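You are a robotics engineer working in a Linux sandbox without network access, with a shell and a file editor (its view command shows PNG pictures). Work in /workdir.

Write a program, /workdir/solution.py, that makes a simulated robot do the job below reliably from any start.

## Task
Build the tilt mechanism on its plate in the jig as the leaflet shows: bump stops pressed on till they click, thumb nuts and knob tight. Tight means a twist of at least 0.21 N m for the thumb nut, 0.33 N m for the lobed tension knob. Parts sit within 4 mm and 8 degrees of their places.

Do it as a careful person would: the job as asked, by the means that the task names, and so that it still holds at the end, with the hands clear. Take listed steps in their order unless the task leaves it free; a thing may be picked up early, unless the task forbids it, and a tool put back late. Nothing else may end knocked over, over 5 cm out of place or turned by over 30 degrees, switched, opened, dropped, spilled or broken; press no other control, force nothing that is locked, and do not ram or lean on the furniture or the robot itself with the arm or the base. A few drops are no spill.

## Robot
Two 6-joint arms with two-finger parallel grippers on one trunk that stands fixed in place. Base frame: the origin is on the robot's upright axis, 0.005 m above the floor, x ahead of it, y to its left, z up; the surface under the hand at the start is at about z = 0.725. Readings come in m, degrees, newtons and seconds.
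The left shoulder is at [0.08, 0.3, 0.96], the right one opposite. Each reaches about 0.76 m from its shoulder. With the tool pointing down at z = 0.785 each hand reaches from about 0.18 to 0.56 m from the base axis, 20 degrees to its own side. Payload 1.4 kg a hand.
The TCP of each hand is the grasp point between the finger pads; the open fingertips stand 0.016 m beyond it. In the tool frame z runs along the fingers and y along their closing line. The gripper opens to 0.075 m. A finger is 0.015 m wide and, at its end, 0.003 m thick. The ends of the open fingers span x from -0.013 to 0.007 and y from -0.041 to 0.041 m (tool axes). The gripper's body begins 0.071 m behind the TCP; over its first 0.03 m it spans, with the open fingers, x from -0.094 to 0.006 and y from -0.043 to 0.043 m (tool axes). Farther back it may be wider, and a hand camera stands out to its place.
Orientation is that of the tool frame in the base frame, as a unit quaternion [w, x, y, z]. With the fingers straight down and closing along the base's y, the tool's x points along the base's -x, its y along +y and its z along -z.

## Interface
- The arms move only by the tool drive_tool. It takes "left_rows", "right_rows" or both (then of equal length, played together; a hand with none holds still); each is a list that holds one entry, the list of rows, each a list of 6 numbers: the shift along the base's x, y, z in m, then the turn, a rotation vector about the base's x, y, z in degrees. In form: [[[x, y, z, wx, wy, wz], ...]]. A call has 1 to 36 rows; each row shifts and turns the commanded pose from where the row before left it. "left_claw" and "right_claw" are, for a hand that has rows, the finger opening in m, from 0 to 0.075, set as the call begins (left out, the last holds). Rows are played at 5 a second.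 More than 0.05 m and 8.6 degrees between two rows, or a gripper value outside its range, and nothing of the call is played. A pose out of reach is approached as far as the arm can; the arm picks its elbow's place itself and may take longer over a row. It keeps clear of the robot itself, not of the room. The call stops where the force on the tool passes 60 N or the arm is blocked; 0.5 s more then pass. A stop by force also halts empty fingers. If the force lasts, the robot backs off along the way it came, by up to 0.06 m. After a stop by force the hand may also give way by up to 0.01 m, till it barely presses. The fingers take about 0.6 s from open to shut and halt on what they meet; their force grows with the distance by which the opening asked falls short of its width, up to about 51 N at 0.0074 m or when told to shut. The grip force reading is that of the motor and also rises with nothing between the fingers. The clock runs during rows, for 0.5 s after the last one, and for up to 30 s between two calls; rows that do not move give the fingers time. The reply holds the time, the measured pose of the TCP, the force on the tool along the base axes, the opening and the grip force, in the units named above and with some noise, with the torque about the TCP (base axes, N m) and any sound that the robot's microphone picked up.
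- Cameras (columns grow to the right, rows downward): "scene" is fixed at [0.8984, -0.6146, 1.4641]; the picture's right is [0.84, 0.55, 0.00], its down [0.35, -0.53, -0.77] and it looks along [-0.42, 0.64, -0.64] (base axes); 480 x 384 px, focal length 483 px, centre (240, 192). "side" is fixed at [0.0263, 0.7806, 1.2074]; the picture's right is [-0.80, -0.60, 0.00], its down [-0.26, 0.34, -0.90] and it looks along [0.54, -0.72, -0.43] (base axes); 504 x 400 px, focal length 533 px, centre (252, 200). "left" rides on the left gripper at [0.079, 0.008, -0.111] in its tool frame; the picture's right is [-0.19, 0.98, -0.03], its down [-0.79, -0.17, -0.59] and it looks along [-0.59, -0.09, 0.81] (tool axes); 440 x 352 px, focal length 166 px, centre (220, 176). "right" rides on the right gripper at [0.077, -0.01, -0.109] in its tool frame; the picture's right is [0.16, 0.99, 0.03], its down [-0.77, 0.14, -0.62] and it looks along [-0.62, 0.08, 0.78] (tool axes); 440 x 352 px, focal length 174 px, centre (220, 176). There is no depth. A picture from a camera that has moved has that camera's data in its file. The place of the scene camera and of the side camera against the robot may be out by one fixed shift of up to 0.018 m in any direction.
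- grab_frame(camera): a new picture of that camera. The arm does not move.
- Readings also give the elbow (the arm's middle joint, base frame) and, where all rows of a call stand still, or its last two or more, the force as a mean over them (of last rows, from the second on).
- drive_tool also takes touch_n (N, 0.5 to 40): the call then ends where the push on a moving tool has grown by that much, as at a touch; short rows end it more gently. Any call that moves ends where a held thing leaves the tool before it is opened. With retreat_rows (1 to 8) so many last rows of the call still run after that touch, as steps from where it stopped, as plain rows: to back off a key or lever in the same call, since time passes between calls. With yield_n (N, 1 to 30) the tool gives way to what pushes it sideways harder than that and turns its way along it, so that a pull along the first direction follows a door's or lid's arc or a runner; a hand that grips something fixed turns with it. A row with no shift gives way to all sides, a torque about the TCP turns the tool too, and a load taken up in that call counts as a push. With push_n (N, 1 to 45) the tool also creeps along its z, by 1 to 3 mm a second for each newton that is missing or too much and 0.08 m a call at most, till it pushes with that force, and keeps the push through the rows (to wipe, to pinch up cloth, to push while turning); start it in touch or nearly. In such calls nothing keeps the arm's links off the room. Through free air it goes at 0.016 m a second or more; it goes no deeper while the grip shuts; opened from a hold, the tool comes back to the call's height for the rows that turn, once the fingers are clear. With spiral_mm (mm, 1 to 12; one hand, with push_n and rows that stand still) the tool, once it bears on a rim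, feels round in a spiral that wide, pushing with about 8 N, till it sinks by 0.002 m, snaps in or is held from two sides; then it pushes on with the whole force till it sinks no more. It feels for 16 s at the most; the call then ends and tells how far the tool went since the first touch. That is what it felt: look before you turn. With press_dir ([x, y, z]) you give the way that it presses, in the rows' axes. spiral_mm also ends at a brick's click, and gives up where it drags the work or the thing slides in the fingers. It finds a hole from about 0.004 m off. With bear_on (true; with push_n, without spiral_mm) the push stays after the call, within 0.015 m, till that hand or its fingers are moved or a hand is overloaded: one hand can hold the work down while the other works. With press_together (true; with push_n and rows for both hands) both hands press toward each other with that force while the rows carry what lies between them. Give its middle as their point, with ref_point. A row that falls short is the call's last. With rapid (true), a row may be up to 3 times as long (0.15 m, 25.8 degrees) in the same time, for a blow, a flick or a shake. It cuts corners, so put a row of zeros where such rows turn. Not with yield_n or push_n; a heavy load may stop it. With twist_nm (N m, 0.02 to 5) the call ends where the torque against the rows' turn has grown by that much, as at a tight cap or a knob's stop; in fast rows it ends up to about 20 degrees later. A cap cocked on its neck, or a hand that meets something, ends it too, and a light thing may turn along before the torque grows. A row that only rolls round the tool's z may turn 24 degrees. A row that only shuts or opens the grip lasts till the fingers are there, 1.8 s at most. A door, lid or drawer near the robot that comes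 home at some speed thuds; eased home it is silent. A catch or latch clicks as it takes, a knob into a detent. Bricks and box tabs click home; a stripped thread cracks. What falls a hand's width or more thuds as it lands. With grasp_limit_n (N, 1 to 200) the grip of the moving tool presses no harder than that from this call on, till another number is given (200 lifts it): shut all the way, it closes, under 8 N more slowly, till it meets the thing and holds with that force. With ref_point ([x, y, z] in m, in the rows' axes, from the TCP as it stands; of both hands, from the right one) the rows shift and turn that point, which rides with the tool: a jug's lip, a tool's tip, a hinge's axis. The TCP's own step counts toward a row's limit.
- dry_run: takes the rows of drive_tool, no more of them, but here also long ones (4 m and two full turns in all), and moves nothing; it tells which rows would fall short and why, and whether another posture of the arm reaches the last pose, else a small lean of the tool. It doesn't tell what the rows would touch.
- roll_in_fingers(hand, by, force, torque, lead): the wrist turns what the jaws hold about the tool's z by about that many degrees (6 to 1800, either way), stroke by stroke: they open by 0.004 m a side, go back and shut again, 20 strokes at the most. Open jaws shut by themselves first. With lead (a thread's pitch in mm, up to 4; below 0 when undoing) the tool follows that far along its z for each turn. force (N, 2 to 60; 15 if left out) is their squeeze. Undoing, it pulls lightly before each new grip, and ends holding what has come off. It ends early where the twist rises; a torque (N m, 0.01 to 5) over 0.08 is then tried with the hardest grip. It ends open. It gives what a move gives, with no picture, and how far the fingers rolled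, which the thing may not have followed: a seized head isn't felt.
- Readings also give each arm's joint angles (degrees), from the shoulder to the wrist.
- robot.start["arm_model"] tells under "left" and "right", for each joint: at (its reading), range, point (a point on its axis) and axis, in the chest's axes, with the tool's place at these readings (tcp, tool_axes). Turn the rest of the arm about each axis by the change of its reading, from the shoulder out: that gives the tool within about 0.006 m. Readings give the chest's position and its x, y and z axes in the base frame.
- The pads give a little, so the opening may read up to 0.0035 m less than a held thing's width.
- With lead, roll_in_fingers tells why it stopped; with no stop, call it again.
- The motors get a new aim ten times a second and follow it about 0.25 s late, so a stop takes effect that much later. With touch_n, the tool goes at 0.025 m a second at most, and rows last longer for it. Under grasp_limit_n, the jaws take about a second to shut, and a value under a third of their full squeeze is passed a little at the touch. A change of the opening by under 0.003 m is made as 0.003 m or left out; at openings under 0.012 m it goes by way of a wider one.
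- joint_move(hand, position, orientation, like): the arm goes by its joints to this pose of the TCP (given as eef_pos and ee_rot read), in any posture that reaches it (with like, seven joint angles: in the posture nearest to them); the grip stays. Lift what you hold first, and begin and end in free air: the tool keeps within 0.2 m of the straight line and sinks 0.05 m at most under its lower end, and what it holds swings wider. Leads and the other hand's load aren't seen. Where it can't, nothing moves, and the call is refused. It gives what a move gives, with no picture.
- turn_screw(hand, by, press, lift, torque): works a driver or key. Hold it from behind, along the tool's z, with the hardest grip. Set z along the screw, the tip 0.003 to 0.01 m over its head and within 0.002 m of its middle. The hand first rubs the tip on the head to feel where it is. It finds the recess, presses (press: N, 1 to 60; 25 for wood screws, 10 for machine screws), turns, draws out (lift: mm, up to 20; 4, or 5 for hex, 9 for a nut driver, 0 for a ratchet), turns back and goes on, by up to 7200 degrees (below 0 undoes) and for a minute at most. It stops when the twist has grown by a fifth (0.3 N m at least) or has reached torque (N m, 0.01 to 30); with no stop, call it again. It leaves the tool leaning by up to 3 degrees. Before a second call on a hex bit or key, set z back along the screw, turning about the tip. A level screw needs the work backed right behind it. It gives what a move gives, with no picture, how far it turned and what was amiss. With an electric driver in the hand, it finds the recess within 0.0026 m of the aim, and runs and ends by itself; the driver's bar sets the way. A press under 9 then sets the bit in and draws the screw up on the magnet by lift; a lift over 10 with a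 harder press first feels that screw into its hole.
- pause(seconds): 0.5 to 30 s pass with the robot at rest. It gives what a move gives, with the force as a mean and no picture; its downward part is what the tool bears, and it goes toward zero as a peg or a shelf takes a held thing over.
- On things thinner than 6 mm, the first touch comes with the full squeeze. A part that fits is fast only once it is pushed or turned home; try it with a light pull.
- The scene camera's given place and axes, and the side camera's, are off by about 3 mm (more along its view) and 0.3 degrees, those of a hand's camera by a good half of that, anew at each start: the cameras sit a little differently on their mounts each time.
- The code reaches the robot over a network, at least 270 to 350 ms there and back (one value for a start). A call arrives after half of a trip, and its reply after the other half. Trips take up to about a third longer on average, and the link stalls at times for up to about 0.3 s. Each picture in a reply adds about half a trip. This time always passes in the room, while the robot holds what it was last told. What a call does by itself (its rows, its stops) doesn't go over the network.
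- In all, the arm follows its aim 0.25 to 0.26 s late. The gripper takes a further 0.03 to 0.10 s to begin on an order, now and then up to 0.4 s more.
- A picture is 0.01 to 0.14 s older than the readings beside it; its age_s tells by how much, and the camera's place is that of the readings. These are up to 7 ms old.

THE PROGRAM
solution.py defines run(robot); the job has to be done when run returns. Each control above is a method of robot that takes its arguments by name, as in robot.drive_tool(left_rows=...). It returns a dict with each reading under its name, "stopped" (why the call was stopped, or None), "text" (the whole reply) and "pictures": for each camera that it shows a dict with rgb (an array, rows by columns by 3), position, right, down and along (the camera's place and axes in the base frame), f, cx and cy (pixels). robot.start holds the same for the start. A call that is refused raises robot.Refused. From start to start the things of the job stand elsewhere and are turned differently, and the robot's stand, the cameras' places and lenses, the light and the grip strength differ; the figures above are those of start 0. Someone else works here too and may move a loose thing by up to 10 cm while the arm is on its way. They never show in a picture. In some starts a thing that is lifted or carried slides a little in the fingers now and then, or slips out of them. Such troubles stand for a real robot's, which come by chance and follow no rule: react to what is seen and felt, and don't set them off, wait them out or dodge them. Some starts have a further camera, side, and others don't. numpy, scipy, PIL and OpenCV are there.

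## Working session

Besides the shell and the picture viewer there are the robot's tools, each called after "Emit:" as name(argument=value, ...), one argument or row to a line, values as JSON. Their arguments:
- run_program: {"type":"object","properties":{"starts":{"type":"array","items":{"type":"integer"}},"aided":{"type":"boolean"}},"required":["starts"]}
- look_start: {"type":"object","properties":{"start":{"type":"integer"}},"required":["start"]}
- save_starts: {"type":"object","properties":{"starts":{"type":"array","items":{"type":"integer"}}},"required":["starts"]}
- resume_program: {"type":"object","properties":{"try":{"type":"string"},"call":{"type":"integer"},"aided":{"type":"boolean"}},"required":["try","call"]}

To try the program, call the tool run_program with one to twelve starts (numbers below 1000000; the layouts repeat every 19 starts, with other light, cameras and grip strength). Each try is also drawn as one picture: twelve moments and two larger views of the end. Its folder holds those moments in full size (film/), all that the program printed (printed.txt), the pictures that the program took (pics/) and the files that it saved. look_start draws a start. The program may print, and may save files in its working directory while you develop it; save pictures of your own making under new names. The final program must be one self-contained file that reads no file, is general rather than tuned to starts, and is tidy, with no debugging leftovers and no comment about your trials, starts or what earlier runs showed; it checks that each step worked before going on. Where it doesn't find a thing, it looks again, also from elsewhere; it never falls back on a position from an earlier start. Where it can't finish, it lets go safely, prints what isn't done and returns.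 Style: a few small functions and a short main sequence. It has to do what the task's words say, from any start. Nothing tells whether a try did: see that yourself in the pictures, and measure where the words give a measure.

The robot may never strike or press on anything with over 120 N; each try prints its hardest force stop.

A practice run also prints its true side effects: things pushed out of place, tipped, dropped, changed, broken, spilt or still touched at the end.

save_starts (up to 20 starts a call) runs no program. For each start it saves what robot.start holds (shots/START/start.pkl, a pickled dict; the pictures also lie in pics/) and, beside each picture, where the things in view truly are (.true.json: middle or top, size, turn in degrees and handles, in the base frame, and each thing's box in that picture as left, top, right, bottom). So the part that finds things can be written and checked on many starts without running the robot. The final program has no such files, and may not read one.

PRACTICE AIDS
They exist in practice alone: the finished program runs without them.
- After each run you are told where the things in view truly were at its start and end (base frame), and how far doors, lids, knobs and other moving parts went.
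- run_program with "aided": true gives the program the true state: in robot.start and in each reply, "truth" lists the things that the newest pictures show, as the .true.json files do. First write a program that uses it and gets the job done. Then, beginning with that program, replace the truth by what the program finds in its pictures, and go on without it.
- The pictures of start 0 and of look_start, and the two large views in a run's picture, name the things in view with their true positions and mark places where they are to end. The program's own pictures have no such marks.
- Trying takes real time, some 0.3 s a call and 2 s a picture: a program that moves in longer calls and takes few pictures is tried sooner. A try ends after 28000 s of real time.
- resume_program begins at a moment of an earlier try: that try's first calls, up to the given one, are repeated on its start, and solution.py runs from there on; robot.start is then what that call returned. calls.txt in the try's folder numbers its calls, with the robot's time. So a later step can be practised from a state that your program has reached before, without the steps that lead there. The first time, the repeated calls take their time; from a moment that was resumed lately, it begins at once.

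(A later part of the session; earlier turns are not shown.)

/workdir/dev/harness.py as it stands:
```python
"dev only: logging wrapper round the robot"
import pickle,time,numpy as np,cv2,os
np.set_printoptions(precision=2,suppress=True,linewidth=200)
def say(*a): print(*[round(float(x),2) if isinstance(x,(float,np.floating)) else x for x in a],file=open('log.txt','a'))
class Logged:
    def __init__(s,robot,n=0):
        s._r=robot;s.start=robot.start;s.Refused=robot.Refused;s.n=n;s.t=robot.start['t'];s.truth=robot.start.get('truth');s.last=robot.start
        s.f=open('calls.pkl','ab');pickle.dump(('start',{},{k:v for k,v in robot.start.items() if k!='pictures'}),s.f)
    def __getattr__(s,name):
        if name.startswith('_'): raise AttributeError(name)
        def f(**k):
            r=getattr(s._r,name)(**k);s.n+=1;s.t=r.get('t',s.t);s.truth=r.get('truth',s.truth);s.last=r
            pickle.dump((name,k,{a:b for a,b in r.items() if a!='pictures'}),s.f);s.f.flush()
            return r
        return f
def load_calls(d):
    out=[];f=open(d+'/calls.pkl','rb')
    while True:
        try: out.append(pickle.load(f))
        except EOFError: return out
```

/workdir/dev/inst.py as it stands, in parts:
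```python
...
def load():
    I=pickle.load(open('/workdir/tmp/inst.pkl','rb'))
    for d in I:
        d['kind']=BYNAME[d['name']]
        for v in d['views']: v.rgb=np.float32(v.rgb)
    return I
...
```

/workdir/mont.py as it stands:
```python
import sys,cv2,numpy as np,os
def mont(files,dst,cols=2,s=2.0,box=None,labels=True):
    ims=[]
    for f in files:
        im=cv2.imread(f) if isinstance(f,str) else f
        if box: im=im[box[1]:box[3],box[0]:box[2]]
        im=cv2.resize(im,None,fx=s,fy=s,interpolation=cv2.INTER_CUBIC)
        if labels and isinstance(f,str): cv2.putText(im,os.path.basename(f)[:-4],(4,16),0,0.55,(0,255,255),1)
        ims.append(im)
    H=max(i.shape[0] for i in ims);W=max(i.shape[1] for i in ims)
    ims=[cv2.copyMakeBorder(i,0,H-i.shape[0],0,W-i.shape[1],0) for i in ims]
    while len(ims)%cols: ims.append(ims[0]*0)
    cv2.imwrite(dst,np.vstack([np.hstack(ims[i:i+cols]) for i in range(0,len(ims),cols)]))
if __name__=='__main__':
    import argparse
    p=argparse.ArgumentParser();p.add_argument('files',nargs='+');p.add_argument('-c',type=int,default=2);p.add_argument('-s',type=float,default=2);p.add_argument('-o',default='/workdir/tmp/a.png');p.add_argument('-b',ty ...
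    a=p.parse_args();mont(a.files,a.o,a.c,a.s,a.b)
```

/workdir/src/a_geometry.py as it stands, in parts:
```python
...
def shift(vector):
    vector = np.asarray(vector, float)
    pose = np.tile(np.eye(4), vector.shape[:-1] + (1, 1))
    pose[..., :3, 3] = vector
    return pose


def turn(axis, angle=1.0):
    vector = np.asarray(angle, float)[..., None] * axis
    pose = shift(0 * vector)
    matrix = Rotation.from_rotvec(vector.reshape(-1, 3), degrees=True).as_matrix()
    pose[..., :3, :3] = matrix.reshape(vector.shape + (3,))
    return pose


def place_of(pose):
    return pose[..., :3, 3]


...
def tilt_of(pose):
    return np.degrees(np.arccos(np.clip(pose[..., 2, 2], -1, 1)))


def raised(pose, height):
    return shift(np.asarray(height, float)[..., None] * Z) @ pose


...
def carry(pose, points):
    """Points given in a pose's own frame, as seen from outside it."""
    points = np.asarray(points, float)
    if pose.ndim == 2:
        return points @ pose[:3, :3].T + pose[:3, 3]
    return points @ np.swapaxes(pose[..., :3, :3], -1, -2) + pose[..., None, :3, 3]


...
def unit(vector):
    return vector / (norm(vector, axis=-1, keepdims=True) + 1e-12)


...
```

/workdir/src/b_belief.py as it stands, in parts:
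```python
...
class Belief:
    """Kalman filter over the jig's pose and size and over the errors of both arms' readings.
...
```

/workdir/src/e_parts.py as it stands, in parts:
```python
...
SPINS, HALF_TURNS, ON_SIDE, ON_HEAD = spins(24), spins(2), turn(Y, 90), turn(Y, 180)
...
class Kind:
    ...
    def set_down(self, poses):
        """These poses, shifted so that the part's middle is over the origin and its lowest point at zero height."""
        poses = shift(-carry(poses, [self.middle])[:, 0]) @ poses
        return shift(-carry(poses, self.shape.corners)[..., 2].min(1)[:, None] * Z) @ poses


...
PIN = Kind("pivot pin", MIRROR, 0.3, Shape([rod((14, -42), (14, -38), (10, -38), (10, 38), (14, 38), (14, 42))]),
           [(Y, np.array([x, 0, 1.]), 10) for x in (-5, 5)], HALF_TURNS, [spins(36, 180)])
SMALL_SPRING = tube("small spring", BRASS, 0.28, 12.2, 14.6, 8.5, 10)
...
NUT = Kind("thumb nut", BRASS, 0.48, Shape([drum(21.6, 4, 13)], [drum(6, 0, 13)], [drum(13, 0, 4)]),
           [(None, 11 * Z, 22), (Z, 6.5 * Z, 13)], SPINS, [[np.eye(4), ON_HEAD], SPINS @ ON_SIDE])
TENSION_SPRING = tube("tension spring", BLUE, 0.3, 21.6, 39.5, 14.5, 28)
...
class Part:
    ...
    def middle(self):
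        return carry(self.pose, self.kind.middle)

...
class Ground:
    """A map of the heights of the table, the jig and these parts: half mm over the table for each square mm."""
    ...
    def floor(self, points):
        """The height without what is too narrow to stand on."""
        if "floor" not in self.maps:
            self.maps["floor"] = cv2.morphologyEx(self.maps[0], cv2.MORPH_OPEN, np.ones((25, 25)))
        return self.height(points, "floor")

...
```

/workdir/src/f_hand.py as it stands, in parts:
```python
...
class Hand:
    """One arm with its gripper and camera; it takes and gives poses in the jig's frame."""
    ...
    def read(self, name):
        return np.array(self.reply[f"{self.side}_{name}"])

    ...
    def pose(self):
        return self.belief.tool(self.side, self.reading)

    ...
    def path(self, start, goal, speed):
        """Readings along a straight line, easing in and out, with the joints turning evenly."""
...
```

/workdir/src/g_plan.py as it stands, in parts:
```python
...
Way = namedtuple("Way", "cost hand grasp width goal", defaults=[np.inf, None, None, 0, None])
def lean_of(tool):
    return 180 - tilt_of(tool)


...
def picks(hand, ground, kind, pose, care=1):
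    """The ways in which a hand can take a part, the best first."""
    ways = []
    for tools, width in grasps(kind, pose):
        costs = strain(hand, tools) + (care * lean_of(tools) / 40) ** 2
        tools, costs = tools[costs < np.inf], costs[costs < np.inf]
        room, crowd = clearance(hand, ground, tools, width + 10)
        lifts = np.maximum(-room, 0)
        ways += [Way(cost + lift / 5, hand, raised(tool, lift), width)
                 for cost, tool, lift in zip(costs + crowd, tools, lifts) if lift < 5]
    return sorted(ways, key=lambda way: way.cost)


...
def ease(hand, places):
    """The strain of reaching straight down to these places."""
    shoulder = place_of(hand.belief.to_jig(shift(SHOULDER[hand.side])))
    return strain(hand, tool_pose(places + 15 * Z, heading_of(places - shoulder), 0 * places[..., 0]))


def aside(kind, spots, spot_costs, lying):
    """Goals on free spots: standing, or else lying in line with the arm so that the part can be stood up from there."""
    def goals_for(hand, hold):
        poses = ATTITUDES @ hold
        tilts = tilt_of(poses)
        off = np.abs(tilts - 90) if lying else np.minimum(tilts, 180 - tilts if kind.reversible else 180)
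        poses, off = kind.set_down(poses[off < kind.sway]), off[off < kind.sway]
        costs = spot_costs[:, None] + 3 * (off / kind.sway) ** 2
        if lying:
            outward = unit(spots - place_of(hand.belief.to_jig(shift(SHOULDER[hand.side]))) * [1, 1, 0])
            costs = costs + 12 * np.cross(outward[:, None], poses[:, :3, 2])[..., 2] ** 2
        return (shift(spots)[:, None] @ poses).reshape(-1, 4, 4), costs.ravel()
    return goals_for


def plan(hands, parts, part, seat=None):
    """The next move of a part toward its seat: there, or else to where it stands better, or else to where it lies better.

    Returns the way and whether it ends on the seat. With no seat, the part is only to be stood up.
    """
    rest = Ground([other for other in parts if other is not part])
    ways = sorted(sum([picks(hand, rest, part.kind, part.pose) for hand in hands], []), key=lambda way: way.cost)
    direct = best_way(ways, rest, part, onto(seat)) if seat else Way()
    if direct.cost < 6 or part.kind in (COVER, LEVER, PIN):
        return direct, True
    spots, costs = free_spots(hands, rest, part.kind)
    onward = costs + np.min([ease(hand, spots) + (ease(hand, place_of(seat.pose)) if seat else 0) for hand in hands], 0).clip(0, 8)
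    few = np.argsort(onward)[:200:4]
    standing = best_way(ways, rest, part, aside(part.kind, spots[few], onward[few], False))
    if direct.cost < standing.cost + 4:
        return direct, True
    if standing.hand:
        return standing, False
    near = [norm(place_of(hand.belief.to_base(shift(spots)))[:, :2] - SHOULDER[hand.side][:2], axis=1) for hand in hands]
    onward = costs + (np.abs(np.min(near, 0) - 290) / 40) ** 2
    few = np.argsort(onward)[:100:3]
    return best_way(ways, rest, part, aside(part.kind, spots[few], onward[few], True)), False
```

```bash
cd /workdir && cat > tmp/pl.py <<'E'
import sys,time;sys.path[:0]=['/workdir/dev']
from data import *
D=pickle.load(open('tmp/parts_survey2.pkl','rb'));D1=pickle.load(open('tmp/parts_survey.pkl','rb'))
def rest_of(k,pose):
    "snap to level"
    z=pose[:3,2];t=tilt_of(pose);want=round(t/90)*90;ax=unit(np.cross(z,Z));p=turn(ax,t-want)@pose;p[:3,3]=0;m=carry(pose,k.middle)
    return shift([*m[:2],Ground().floor(m)])@k.set_down(p[None])[0]
def desc(p,w,direct):
    if not w.hand: return 'NONE(%s t%d)'%(p.middle.round(),tilt_of(p.pose))
    t=w.goal@inv(p.pose)@w.grasp
    return '%s%.1f[%d>%d%s]'%(w.hand.side[0],w.cost,round(lean_of(w.grasp)),round(lean_of(t)),'' if direct else ' @%d,%d t%d'%(*carry(w.goal,p.kind.middle)[:2],tilt_of(w.goal)))
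for i in map(int,sys.argv[2:]):
    class R: start=pickle.load(open(f'shots/{i}/start.pkl','rb'))
    b=Belief();H=[Hand(R,b,h) for h in('left','right')];t0=time.time();out=[]
    if sys.argv[1]=='pre':
        j,L=D1[i];b.mean[:5]=j;parts=[Part(BYNAME[n],p) for n,p in L]
        for p in parts:
            if p.kind.round and 20<tilt_of(p.pose)<170 or p.kind is STOP and tilt_of(p.pose)>20:
                o=[p.kind.name.split()[-1][:4]+str(p.middle[:2].round())]
                for _ in range(4):
                    w,d=plan(H,parts,p);o.append(desc(p,w,d))
                    if not w.hand: break
                    p.pose=rest_of(p.kind,w.goal)
                    if tilt_of(p.pose)<5 or p.kind.reversible and tilt_of(p.pose)>175: break
                out.append(' '.join(o))
    else:
        j,L=D[i];b.mean[:5]=j;dx=(j[0]-405)/j[4];b.mean[0]=405;parts=[Part(BYNAME[n],p) for n,p in L]
        for p in parts:
            if p.middle[0]>180 and p.pose[2,3]<-3: p.pose=shift(dx*X)@p.pose
            if -140<p.middle[0]<-120: p.pose=shift(-30*X)@p.pose
        for seat in SEATS:
            c=[p for p in parts if p.kind is seat.kind and not p.seat]
            if not c: out.append('no '+seat.kind.name);continue
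            p=min(c,key=lambda p:norm(p.middle-place_of(seat.pose)));o=[p.kind.name.split()[-1][:4]]
            for _ in range(4):
                w,d=plan(H,parts,p,seat);o.append(desc(p,w,d))
                if d or not w.hand: break
                p.pose=rest_of(p.kind,w.goal)
            p.pose,p.seat=seat.pose,seat;out.append(' '.join(o))
    print(i,'%.0fs'%(time.time()-t0),' | '.join(out),flush=True)
E
time (timeout 560 python tmp/pl.py pre 0 3 4 5 7 8 9 10 13 14 16 18 > tmp/o1.txt 2>&1 & timeout 560 python tmp/pl.py post 0 7 9 13 > tmp/o2.txt 2>&1; wait); cat tmp/o1.txt tmp/o2.txt
```

```text
0 1s stop[-115.    4.] r7.0[36>36 @-290,-125 t16] | stop[-52. 147.] l5.5[44>36 @-215,85 t10] | spri[-128.   48.] NONE([-128.   48.   -6.] t91)
3 1s stop[-99. 228.] l4.9[24>52 @-260,-260 t13]
4 2s stop[121. 263.] l1.1[24>0 @-200,145 t89] l5.3[44>36 @-260,325 t9] | stop[-69. 145.] l4.4[48>36 @-260,-95 t6]
5 1s stop[-104.  133.] r3.2[52>36 @-200,-35 t1] | stop[-95. 169.] l3.7[48>36 @-170,430 t6]
7 1s stop[142. 339.] l4.8[40>36 @-260,100 t14] | stop[-131.  183.] NONE([-131.  183.   -4.] t88)
8 1s stop[-137.   39.] NONE([-137.   39.   -4.] t89) | stop[199. 250.] l5.5[48>0 @-215,-95 t90] r3.7[28>56 @-95,205 t5]
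9 2s stop[ 56. 297.] l0.9[12>0 @-245,190 t89] r3.5[48>36 @-230,85 t5] | stop[ -9. 209.] l3.7[48>36 @-290,-20 t6] | slee[205. -66.] NONE([205. -66.  -5.] t89)
10 2s stop[-72. 229.] l0.9[4>4 @-290,100 t89] l5.5[44>36 @-230,-125 t9] | stop[-106.  144.] l0.4[0>0 @-290,100 t88] r3.5[48>36 @-245,70 t5]
13 2s stop[ 20. 170.] l1.3[20>16 @-200,415 t92] l4.2[28>52 @-245,235 t10] | stop[-117.  190.] r3.3[44>40 @-95,-350 t4] | slee[197. -40.] NONE([197. -40.  -5.] t89)
14 3s stop[-136.  185.] NONE([-136.  185.   -1.] t179) | stop[-64. 147.] l3.3[52>36 @-200,25 t2]
16 3s stop[-89. 162.] l0.6[0>0 @-185,355 t89] l0.5[0>0 @-185,340 t90] l0.5[0>0 @-185,340 t90] l0.5[0>0 @-185,340 t90] | stop[-69. 255.] l3.7[48>36 @-185,175 t7] | slee[207.  12.] NONE([207.  12.  -5.] t91)
18 2s stop[116. 258.] l1.2[20>16 @-200,190 t92] r3.8[44>36 @-260,-185 t10] | stop[-109.  193.] l0.4[0>0 @-200,190 t89] r3.8[44>36 @-200,-395 t9]
0 8s stop l3.6[44>40 @-95,204 t5] l0.2[4>4] | stop r3.2[52>36 @-200,-440 t1] r0.8[8>8] | bush l0.0[1>0] | bush l0.0[0>0 @-95,190 t0] l0.0[0>0 @-65,220 t0] l0.0[0>0 @-95,190 t0] l0.0[0>0 @-95,190 t0] | pin l5.5[28>28] | spri l0.8[0>1] | rod l0.0[0>0] | slee l2.0[0>1] | slee l1.9[0>0] | slee NONE([124.  62.  16.] t0) | slee l2.0[0>1] | cove r0.3[4>4] | nut l0.0[0>0] | nut l0.2[0>1] | nut r0.1[0>1] | nut r1.7[0>1] | spri r2.3[20>17] | disc r0.0[0>2] | knob r2.6[20>20 @-170,-50 t2] l0.2[0>0]
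7 5s stop r3.4[44>40 @-80,-380 t4] r0.4[4>4] | stop l3.9[40>40 @-95,-35 t9] r1.0[4>4] | bush r0.0[0>1] | bush r0.0[0>0] | pin l5.4[28>28] | spri NONE([294. 270.  -5.] t89) | rod l0.1[4>4] | slee l1.9[0>0] | slee l1.9[0>0] | slee r1.6[36>36 @-50,-380 t0] r1.8[0>0] | slee l3.7[52>52 @-185,115 t0] r1.8[13>13] | cove r0.0[4>2] | nut l0.3[0>1] | nut r0.3[0>1] | nut NONE([-159. -377.   -5.] t178) | nut r0.4[0>0] | spri l2.6[20>17] | disc r0.0[0>1] | knob r0.0[0>0]
9 5s stop l5.0[52>32 @-95,-20 t5] r0.4[4>4] | stop l1.2[16>0 @-155,145 t90] r4.8[36>40 @84,-380 t14] r1.0[4>4] | bush l0.2[1>0 @-95,-20 t0] r0.0[0>0] | bush r0.0[0>0] | pin l9.4[40>41] | spri l0.8[0>2] | rod l0.1[4>4] | slee l2.5[4>4] | slee l1.8[0>0] | slee NONE([329. -64.  -6.] t93) | slee l2.7[8>8] | cove r0.0[0>0] | nut l0.3[0>1] | nut r0.9[4>2] | nut r0.0[0>0] | nut r0.1[0>1] | spri r3.5[20>19] | disc r0.0[0>1] | knob r0.3[3>1]
13 5s stop l8.4[16>56 @-95,-275 t16] r1.1[4>4] | stop r3.2[44>40 @-95,-365 t3] r1.0[4>4] | bush r0.0[1>0] | bush r0.7[8>7] | pin l3.6[20>20] | spri l0.8[0>1] | rod l0.1[4>4] | slee l1.9[0>0] | slee r1.9[0>0] | slee r5.7[24>24] | slee r5.7[48>40 @-95,-365 t177] r1.9[0>0] | cove r0.0[0>0] | nut r0.3[0>1] | nut r0.3[0>1] | nut r0.0[0>0] | no thumb nut | spri l1.1[4>4] | disc r0.0[0>1] | knob NONE([ 400. -314.    2.] t4)
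real	0m23.759s
user	0m44.234s
sys	0m0.775s
```

```bash
cd /workdir && python - <<'E'
s=open('/workdir/src/g_plan.py').read()
s=s.replace('''        lifts = np.maximum(-room, 0)
        ways += [Way(cost + lift / 5, hand, raised(tool, lift), width)
                 for cost, tool, lift in zip(costs + crowd, tools, lifts) if lift < 5]
''','''        lifts = np.maximum(-room, 0)
        bites = np.abs(tools[:, 2, :3]) @ [6, 0, 8] - lifts
        ways += [Way(cost + lift / 5, hand, raised(tool, lift), width)
                 for cost, tool, lift, bite in zip(costs + crowd, tools, lifts, bites) if bite > 3]
''')
s=s.replace('''            costs = costs + 12 * np.cross(outward[:, None], poses[:, :3, 2])[..., 2] ** 2
''','''            facing = outward @ poses[:, :3, 2].T
            costs = costs + 8 * (1 - np.abs(facing) if kind.reversible else 1 + facing)
''').replace("lying in line with the arm so that the part can be stood up from there","lying with the top toward the arm, to be stood up from there")
s=s.replace('''    onward = costs + np.min([ease(hand, spots) + (ease(hand, place_of(seat.pose)) if seat else 0) for hand in hands], 0).clip(0, 8)
''','''    at_seat = [(picks(hand, rest, part.kind, seat.pose, 3) + [Way()])[0].cost if seat else 0 for hand in hands]
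    onward = costs + (np.min([ease(hand, spots) + cost for hand, cost in zip(hands, at_seat)], 0) - min(*at_seat, 99)).clip(0, 12)
''')
open('/workdir/src/g_plan.py','w').write(s)
s=open('/workdir/src/e_parts.py').read()
s=s.replace("for x in (-5, 5)], HALF_TURNS,","for x in (-5, 5)], (HALF_TURNS[:, None] @ turn(X, np.arange(-18, 19, 9))).reshape(-1, 4, 4),\n          ")
s=s.replace("[(None, 11 * Z, 22), (Z, 6.5 * Z, 13)]","[(None, 11 * Z, 22), (None, 7 * Z, 22), (Z, 6.5 * Z, 13)]")
open('/workdir/src/e_parts.py','w').write(s)
s=open('/workdir/tmp/pl.py').read()
s=s.replace("round(lean_of(w.grasp)),round(lean_of(t))","round(lean_of(w.grasp))*-np.sign(w.grasp[2,0]+1e-6),round(lean_of(t))*-np.sign(t[2,0]+1e-6)")
s=s.replace("            p.pose,p.seat=seat.pose,seat;out.append(' '.join(o))","            p.pose,p.seat=seat.pose,seat\n            if len(o)>2 or w.cost>3: out.append(' '.join(o))")
open('/workdir/tmp/pl.py','w').write(s)
E
time (timeout 560 python tmp/pl.py pre 0 3 4 5 7 8 9 10 13 14 16 18 > tmp/o1.txt 2>&1 & timeout 560 python tmp/pl.py post 0 3 4 5 7 8 9 10 13 14 16 18 > tmp/o2.txt 2>&1; wait); cat tmp/o1.txt tmp/o2.txt
```

```text
0 1s stop[-115.    4.] r7.0[36>-36 @-290,-125 t16] | stop[-52. 147.] l5.5[44>-36 @-215,85 t10] | spri[-128.   48.] NONE([-128.   48.   -6.] t91)
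3 1s stop[-99. 228.] l4.9[-24>52 @-260,-260 t13]
4 2s stop[121. 263.] l1.1[24>0 @-200,145 t89] l5.3[44>-36 @-260,325 t9] | stop[-69. 145.] l4.4[48>-36 @-260,-95 t6]
5 1s stop[-104.  133.] r3.2[52>-36 @-200,-35 t1] | stop[-95. 169.] l3.7[48>-36 @-170,430 t6]
7 1s stop[142. 339.] l4.8[40>-36 @-260,100 t14] | stop[-131.  183.] NONE([-131.  183.   -4.] t88)
8 1s stop[-137.   39.] NONE([-137.   39.   -4.] t89) | stop[199. 250.] l5.5[48>0 @-215,-95 t90] l3.4[48>-36 @-260,-50 t5]
9 2s stop[ 56. 297.] l0.9[12>0 @-260,-50 t89] l3.5[48>-36 @-245,205 t5] | stop[ -9. 209.] l3.7[48>-36 @-245,280 t6] | slee[205. -66.] NONE([205. -66.  -5.] t89)
10 2s stop[-72. 229.] l0.9[-4>-4 @-290,100 t89] l5.5[44>-36 @-230,-125 t9] | stop[-106.  144.] l0.5[-2>0 @-305,-125 t89] l3.5[48>-36 @-230,430 t5]
13 1s stop[ 20. 170.] l1.4[24>0 @-215,310 t89] l5.4[44>-36 @-215,55 t10] | stop[-117.  190.] r3.3[44>-40 @-65,-380 t4] | slee[197. -40.] NONE([197. -40.  -5.] t89)
14 4s stop[-136.  185.] NONE([-136.  185.   -1.] t179) | stop[-64. 147.] l3.3[52>-36 @-200,25 t2]
16 2s stop[-89. 162.] l4.9[-28>52 @-199,-65 t9] | stop[-69. 255.] l3.7[48>-36 @-215,220 t7] | slee[207.  12.] NONE([207.  12.  -5.] t91)
18 1s stop[116. 258.] l2.5[-24>0 @-185,205 t89] l5.3[44>-36 @-230,130 t9] | stop[-109.  193.] l5.7[-20>56 @-95,235 t13]
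0 8s stop l3.2[44>-40 @-95,189 t5] l0.2[4>4] | stop r3.2[52>-36 @-170,-440 t1] r0.8[-8>-8] | bush l0.2[0>0 @-95,-20 t0] r0.0[0>0] | slee NONE([124.  62.  16.] t0) | knob r0.8[20>20 @-170,-50 t2] l0.2[0>0]
3 6s stop l4.2[-24>56 @-95,-335 t8] r0.9[0>0] | bush l0.3[0>0 @-170,100 t0] r0.0[0>0] | slee NONE([124.  50.  16.] t0)
4 6s stop l3.3[48>-36 @-185,385 t4] l0.8[4>4] | stop l4.1[-24>56 @-95,-380 t8] r0.8[0>0] | bush l0.2[-1>0 @-95,-5 t0] r0.0[0>0]
5 9s stop r3.7[56>-32 @-95,-20 t0] l0.2[4>4] | stop r3.2[52>-36 @-185,-440 t1] r0.7[-8>-8] | bush l0.3[-4>-4 @-95,-20 t0] r0.0[0>0] | slee r5.2[24>23] | nut r4.0[56>-28 @-95,-335 t95] r5.0[40>-40 @-95,-200 t10] r0.0[0>0] | knob r2.8[48>-40 @-170,-95 t3] l0.3[0>0]
7 7s stop r3.4[44>-40 @-80,-380 t4] r0.4[4>4] | stop l3.9[40>-40 @-95,-5 t9] r1.0[-4>-4] | spri l5.7[44>-36 @-185,220 t169] l0.9[0>0] | slee r1.6[36>36 @130,-365 t0] r1.8[0>0] | slee l3.7[52>52 @-185,115 t0] r1.8[-13>-13] | nut r5.4[52>-32 @-80,-365 t96] r5.9[36>-40 @-80,-380 t14] r0.0[0>0]
8 5s stop r3.6[-36>52 @-185,70 t2] r0.3[4>4] | stop NONE([290. 253.  -4.] t89) | bush l0.0[0>0 @-185,70 t0] r0.0[0>0] | bush l0.5[20>20 @-185,85 t0] r0.0[0>0] | spri NONE([ 64. 272.   6.] t91) | slee l3.9[16>15] | slee l4.2[20>20]
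9 6s stop l5.0[52>-32 @-95,-5 t5] r0.2[0>0] | stop l1.2[16>0 @-155,145 t90] r4.4[-28>56 @85,-380 t6] r1.0[-4>-4] | bush l0.2[-1>0 @-95,-35 t0] r0.0[0>0] | slee r3.9[48>-36 @100,-380 t177] r1.8[0>0] | spri r3.5[20>19]
10 8s stop r3.4[48>-36 @-185,-140 t4] l0.7[4>4] | stop l0.6[0>0 @-185,-95 t88] l3.5[48>-36 @-185,-95 t5] l1.0[0>0] | bush l2.7[52>-36 @-185,-95 t2] r0.0[0>0] | knob r4.9[52>48 @-80,205 t3] l0.2[0>0]
13 5s stop l8.4[-16>56 @-95,-275 t16] r1.1[-4>-4] | stop r3.2[44>-40 @-95,-380 t3] r1.0[-4>-4] | slee r5.7[24>24] | slee r5.7[48>-40 @-80,205 t177] l2.4[0>0] | no thumb nut | knob NONE([ 400. -314.    2.] t4)
14 13s stop r3.4[44>-40 @-95,205 t5] r0.4[0>0] | stop NONE([-158.  176.   -1.] t179) | bush l0.0[-1>0 @-185,-125 t0] r0.0[0>0]
16 7s stop l3.7[-28>56 @-95,-275 t5] r0.3[4>4] | stop l5.4[40>-40 @-95,-50 t10] r1.0[-4>-4] | bush NONE([-161.  -14.   -7.] t90) | bush l0.3[8>8 @-95,-50 t1] r0.1[4>4] | slee NONE([324. -38.  -5.] t90)
18 8s stop r3.8[40>-40 @-95,-19 t8] r0.4[-4>-4] | stop l0.8[4>0 @-80,220 t89] l4.7[40>-40 @-95,-20 t9] r1.0[-4>-4] | bush l7.6[44>-36 @-125,430 t100] l7.2[36>-40 @-95,-35 t14] r0.1[0>0] | bush l2.6[48>-40 @-95,-35 t2] r1.0[12>12] | slee r2.5[44>44 @-155,-440 t0] r1.9[0>0]
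real	1m28.804s
user	1m45.980s
sys	0m2.346s
```

```bash
cd /workdir && wc -l src/*.py dev/*.py && cat src/a_geometry.py src/b_belief.py
```

```text
  138 src/a_geometry.py
  100 src/b_belief.py
  172 src/c_view.py
   97 src/d_shape.py
  156 src/e_parts.py
  143 src/f_hand.py
  153 src/g_plan.py
  117 src/h_find.py
   83 src/i_bench.py
   93 dev/ba.py
   49 dev/data.py
   29 dev/dry.py
   29 dev/exp.py
   20 dev/harness.py
   37 dev/inst.py
   38 dev/kin.py
   22 dev/replay.py
   33 dev/rig0.py
   28 dev/util.py
 1537 total
"""Build the tilt mechanism in its jig with two arms and their hand cameras.

Lengths are in mm and angles in degrees. A pose is a 4 x 4 matrix in the base frame.
"""
from collections import namedtuple
from copy import copy

import cv2
import numpy as np
from scipy.ndimage import gaussian_filter1d
from scipy.spatial.transform import Rotation

inv, norm = np.linalg.inv, np.linalg.norm
X, Y, Z = np.eye(3)


class Failed(Exception):
    """A step did not work."""


# ---------------------------------------------------------------- poses

def shift(vector):
    vector = np.asarray(vector, float)
    pose = np.tile(np.eye(4), vector.shape[:-1] + (1, 1))
    pose[..., :3, 3] = vector
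    return pose


def turn(axis, angle=1.0):
    vector = np.asarray(angle, float)[..., None] * axis
    pose = shift(0 * vector)
    matrix = Rotation.from_rotvec(vector.reshape(-1, 3), degrees=True).as_matrix()
    pose[..., :3, :3] = matrix.reshape(vector.shape + (3,))
    return pose


def place_of(pose):
    return pose[..., :3, 3]


def turn_of(pose):
    return Rotation.from_matrix(pose[..., :3, :3]).as_rotvec(degrees=True)


def tilt_of(pose):
    return np.degrees(np.arccos(np.clip(pose[..., 2, 2], -1, 1)))


def raised(pose, height):
    return shift(np.asarray(height, float)[..., None] * Z) @ pose


def scaled(pose, factor):
    """The same pose in another unit of length."""
    return shift((factor - 1) * place_of(pose)) @ pose


def carry(pose, points):
    """Points given in a pose's own frame, as seen from outside it."""
    points = np.asarray(points, float)
    if pose.ndim == 2:
        return points @ pose[:3, :3].T + pose[:3, 3]
    return points @ np.swapaxes(pose[..., :3, :3], -1, -2) + pose[..., None, :3, 3]


def nudge(step):
    """The pose of a shift and a rotation vector, given as six numbers."""
    return shift(step[:3]) @ turn(np.asarray(step[3:], float))


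def step_between(start, end):
    """The shift and the rotation vector, in base axes, from one pose to another."""
    return np.concatenate([place_of(end) - place_of(start), turn_of(end @ inv(start))], -1)


def stepped(pose, step):
    """The pose after such a step."""
    return shift(place_of(pose)) @ nudge(step) @ shift(-place_of(pose)) @ pose


def unit(vector):
    return vector / (norm(vector, axis=-1, keepdims=True) + 1e-12)


def heading_of(vector):
    return np.degrees(np.arctan2(vector[..., 1], vector[..., 0]))


def tool_pose(place, heading, lean):
    """Fingers down, swung forward by lean; their closing line lies level, across the heading."""
    return shift(place) @ turn(Z, heading) @ turn(Y, 180 - np.asarray(lean))


# ---------------------------------------------------------------- the arm

SHOULDER = {"left": np.array([60., 300, 960]), "right": np.array([60., -300, 960])}
JOINT_AXES = np.array([Z, Y, Y, Y, X, Z])
LINKS = np.array([[20., 0, 0], [0, 0, 264], [-60, 0, 245], [0, 0, 74], [0, 0, 0], [44, 0, 167]])
JOINT_LOW, JOINT_HIGH = np.array([[-120, -88, 22, -88, -88, -118], [120, 118, 175, 88, 88, 118]])


def link_poses(side, angles, base=np.eye(4), stretch=np.zeros(6)):
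    """The pose at the end of each link; the last one is the tool's."""
    poses = [shift(SHOULDER[side]) @ base]
    for link in turn(JOINT_AXES, angles) @ shift(LINKS + stretch[:, None] * Z):
        poses.append(poses[-1] @ link)
    return np.array(poses[1:])


def joint_angles(side, pose):
    """Inverse kinematics of one or many poses; out of reach, the elbow comes out straight."""
    wrist = place_of(pose @ shift(-LINKS[5])) - SHOULDER[side]
    swing = heading_of(wrist)
    axes = (turn(Z, -swing) @ pose)[..., :3, :3]
    pitch = (np.arctan2(axes[..., 0, 2], axes[..., 2, 2]) + 0.5) % (2 * np.pi) - 0.5
    bend = -np.arcsin(np.clip(axes[..., 1, 2], -1, 1))
    roll = np.arctan2(axes[..., 1, 0], axes[..., 1, 1])
    out = norm(wrist[..., :2], axis=-1) - LINKS[0, 0] - LINKS[3, 2] * np.sin(pitch)
    up = wrist[..., 2] - LINKS[3, 2] * np.cos(pitch)
    upper, fore = norm(LINKS[1]), norm(LINKS[2])
    elbow = np.arccos(np.clip((out ** 2 + up ** 2 - upper ** 2 - fore ** 2) / (2 * upper * fore), -1, 1))
    lift = np.arctan2(out, up) - np.arctan2(fore * np.sin(elbow), upper + fore * np.cos(elbow))
    elbow = elbow + np.arctan2(-LINKS[2, 0], LINKS[2, 2])
    return np.degrees(np.stack([np.radians(swing), lift, elbow, pitch - lift - elbow, bend, roll], -1))


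def gravity_torques(side, angles):
    """Rough load on each joint in N m, which is what makes the arm sag."""
    poses = link_poses(side, angles)
    ends = place_of(poses)
    centres = np.array([(ends[0] + ends[1]) / 2, (ends[1] + ends[2]) / 2, ends[3], ends[3] + 70 * poses[5, :3, 2]])
    weights, borne_by = np.array([12, 12, 5, 8]), np.array([1, 2, 3, 5])
    torques = np.zeros(6)
    for joint in range(1, 6):
        moment = (weights * (borne_by >= joint)) @ (centres - ends[joint - 1]) / 1000
        torques[joint] = np.cross(Z, moment) @ poses[joint - 1, :3, :3] @ JOINT_AXES[joint]
    return torques
from a_geometry import *
# ---------------------------------------------------------------- what the robot believes

class Belief:
    """Kalman filter over the jig's pose and size and over the errors of both arms' readings.

    The work is described in the jig's frame: origin under the plate's middle on the board's top,
    lengths as designed. The state is the jig's x, y, z, heading and size, then ARM_DOUBT for each arm.
    """
    ARM_DOUBT = np.array([
        [3, 3, 3, 0.3, 0.9, 0.3],  # the shoulder's pose
        [1.5, 1.5, 1.5, 2.5, 2.5, 2.5],  # joint offsets
        [0, 0.1, 0.06, 0.4, 0.4, 0],  # sag for each N m
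        [0, 2.5, 2.5, 1, 0, 1],  # link lengths
        [1.5, 1.5, 2.2, 0.17, 0.17, 0.17],  # the camera's seat
        [0.12, 0.1, 0.1, 0.08, 0.1, 0.1]])  # play
    ARM = {"left": 5, "right": 41}

    def __init__(self):
        self.mean = np.r_[520, 0, 740, 0, 0.95, np.zeros(72)]
        self.cover = np.diag(np.r_[20, 20, 10, 4, 0.03, self.ARM_DOUBT.ravel(), self.ARM_DOUBT.ravel()] ** 2)

    @property
    def size(self):
        return self.mean[4]

    def to_base(self, pose):
        return shift(self.mean[:3]) @ turn(Z, self.mean[3]) @ scaled(pose, self.size)

    def to_jig(self, pose):
        return scaled(turn(Z, -self.mean[3]) @ shift(-self.mean[:3]) @ pose, 1 / self.size)

    def errors(self, side):
        return self.mean[self.ARM[side]:][:36].reshape(6, 6)

    def tool(self, side, reading):
        """Where in the jig's frame a tool is that reads this pose."""
        base, offset, sag, stretch, _, play = self.errors(side)
        angles = joint_angles(side, reading)
        bent = link_poses(side, angles + offset + sag * gravity_torques(side, angles) + play, nudge(base), stretch)
        return self.to_jig(bent[-1] @ inv(link_poses(side, angles)[-1]) @ reading)

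    def reading(self, side, pose):
        """What the tool reads when it is at this pose in the jig's frame."""
        reading = wanted = self.to_base(pose)
        for _ in range(4):
            reading = reading @ inv(self.to_base(self.tool(side, reading))) @ wanted
        return reading

    def seat(self, side, mount):
        """The camera's pose on its tool."""
        return scaled(mount @ nudge(self.errors(side)[4]), 1 / self.size)

    def expect(self, side, reading, mount):
        """The camera's pose in the jig's frame, and how it changes with the state."""
        pose, slope = self.tool(side, reading) @ self.seat(side, mount), np.zeros((6, len(self.mean)))
        for i in np.r_[0:5, self.ARM[side] + np.flatnonzero(self.ARM_DOUBT)]:
            self.mean[i] += 1e-4
            slope[:, i] = step_between(pose, self.tool(side, reading) @ self.seat(side, mount)) / 1e-4
            self.mean[i] -= 1e-4
        return pose, slope

    def gain(self, slope, weight):
        return self.cover @ slope.T @ inv(np.eye(len(slope)) + weight @ slope @ self.cover @ slope.T) @ weight

    def narrow(self, gain, slope):
        self.cover = self.cover - gain @ slope @ self.cover
        self.cover = (self.cover + self.cover.T) / 2

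    def learn(self, side, reading, mount, seen, weight):
        """Take in a camera pose found in a picture; weight is the picture's information on it."""
        prior = self.mean.copy()
        for _ in range(4):
            pose, slope = self.expect(side, reading, mount)
            miss, gain = step_between(pose, seen), self.gain(slope, weight)
            self.mean = prior + gain @ (miss + slope @ (self.mean - prior))
            if norm(miss) < 4:
                break
        self.narrow(gain, slope)

    def learn_seat(self, side, mount, miss, weight):
        """Take in how far from their place the fingers show in the hand's own picture."""
        slope = np.zeros((3, len(self.mean)))
        slope[:, self.ARM[side] + 24:][:, :3] = -mount[:3, :3]
        gain = self.gain(slope, weight)
        self.mean = self.mean + gain @ miss
        self.narrow(gain, slope)

    def moved(self, side, change):
        """The play of each joint is forgotten as far as the arm has moved."""
        play = np.arange(30, 36) + self.ARM[side]
        keep = np.ones(len(self.mean))
        keep[play] = np.exp(-0.1 - (np.abs(change) + np.abs(change).mean()) / 10)
        self.mean = self.mean * keep
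        self.cover = self.cover * np.outer(keep, keep)
        self.cover[play, play] += (1 - keep[play] ** 2) * self.ARM_DOUBT[5] ** 2

    def doubt_jig(self, amount):
        """The jig lies loose on the table and may have slid by about this much."""
        self.cover[[0, 1, 3], [0, 1, 3]] += (amount * np.array([1, 1, 0.25])) ** 2
```

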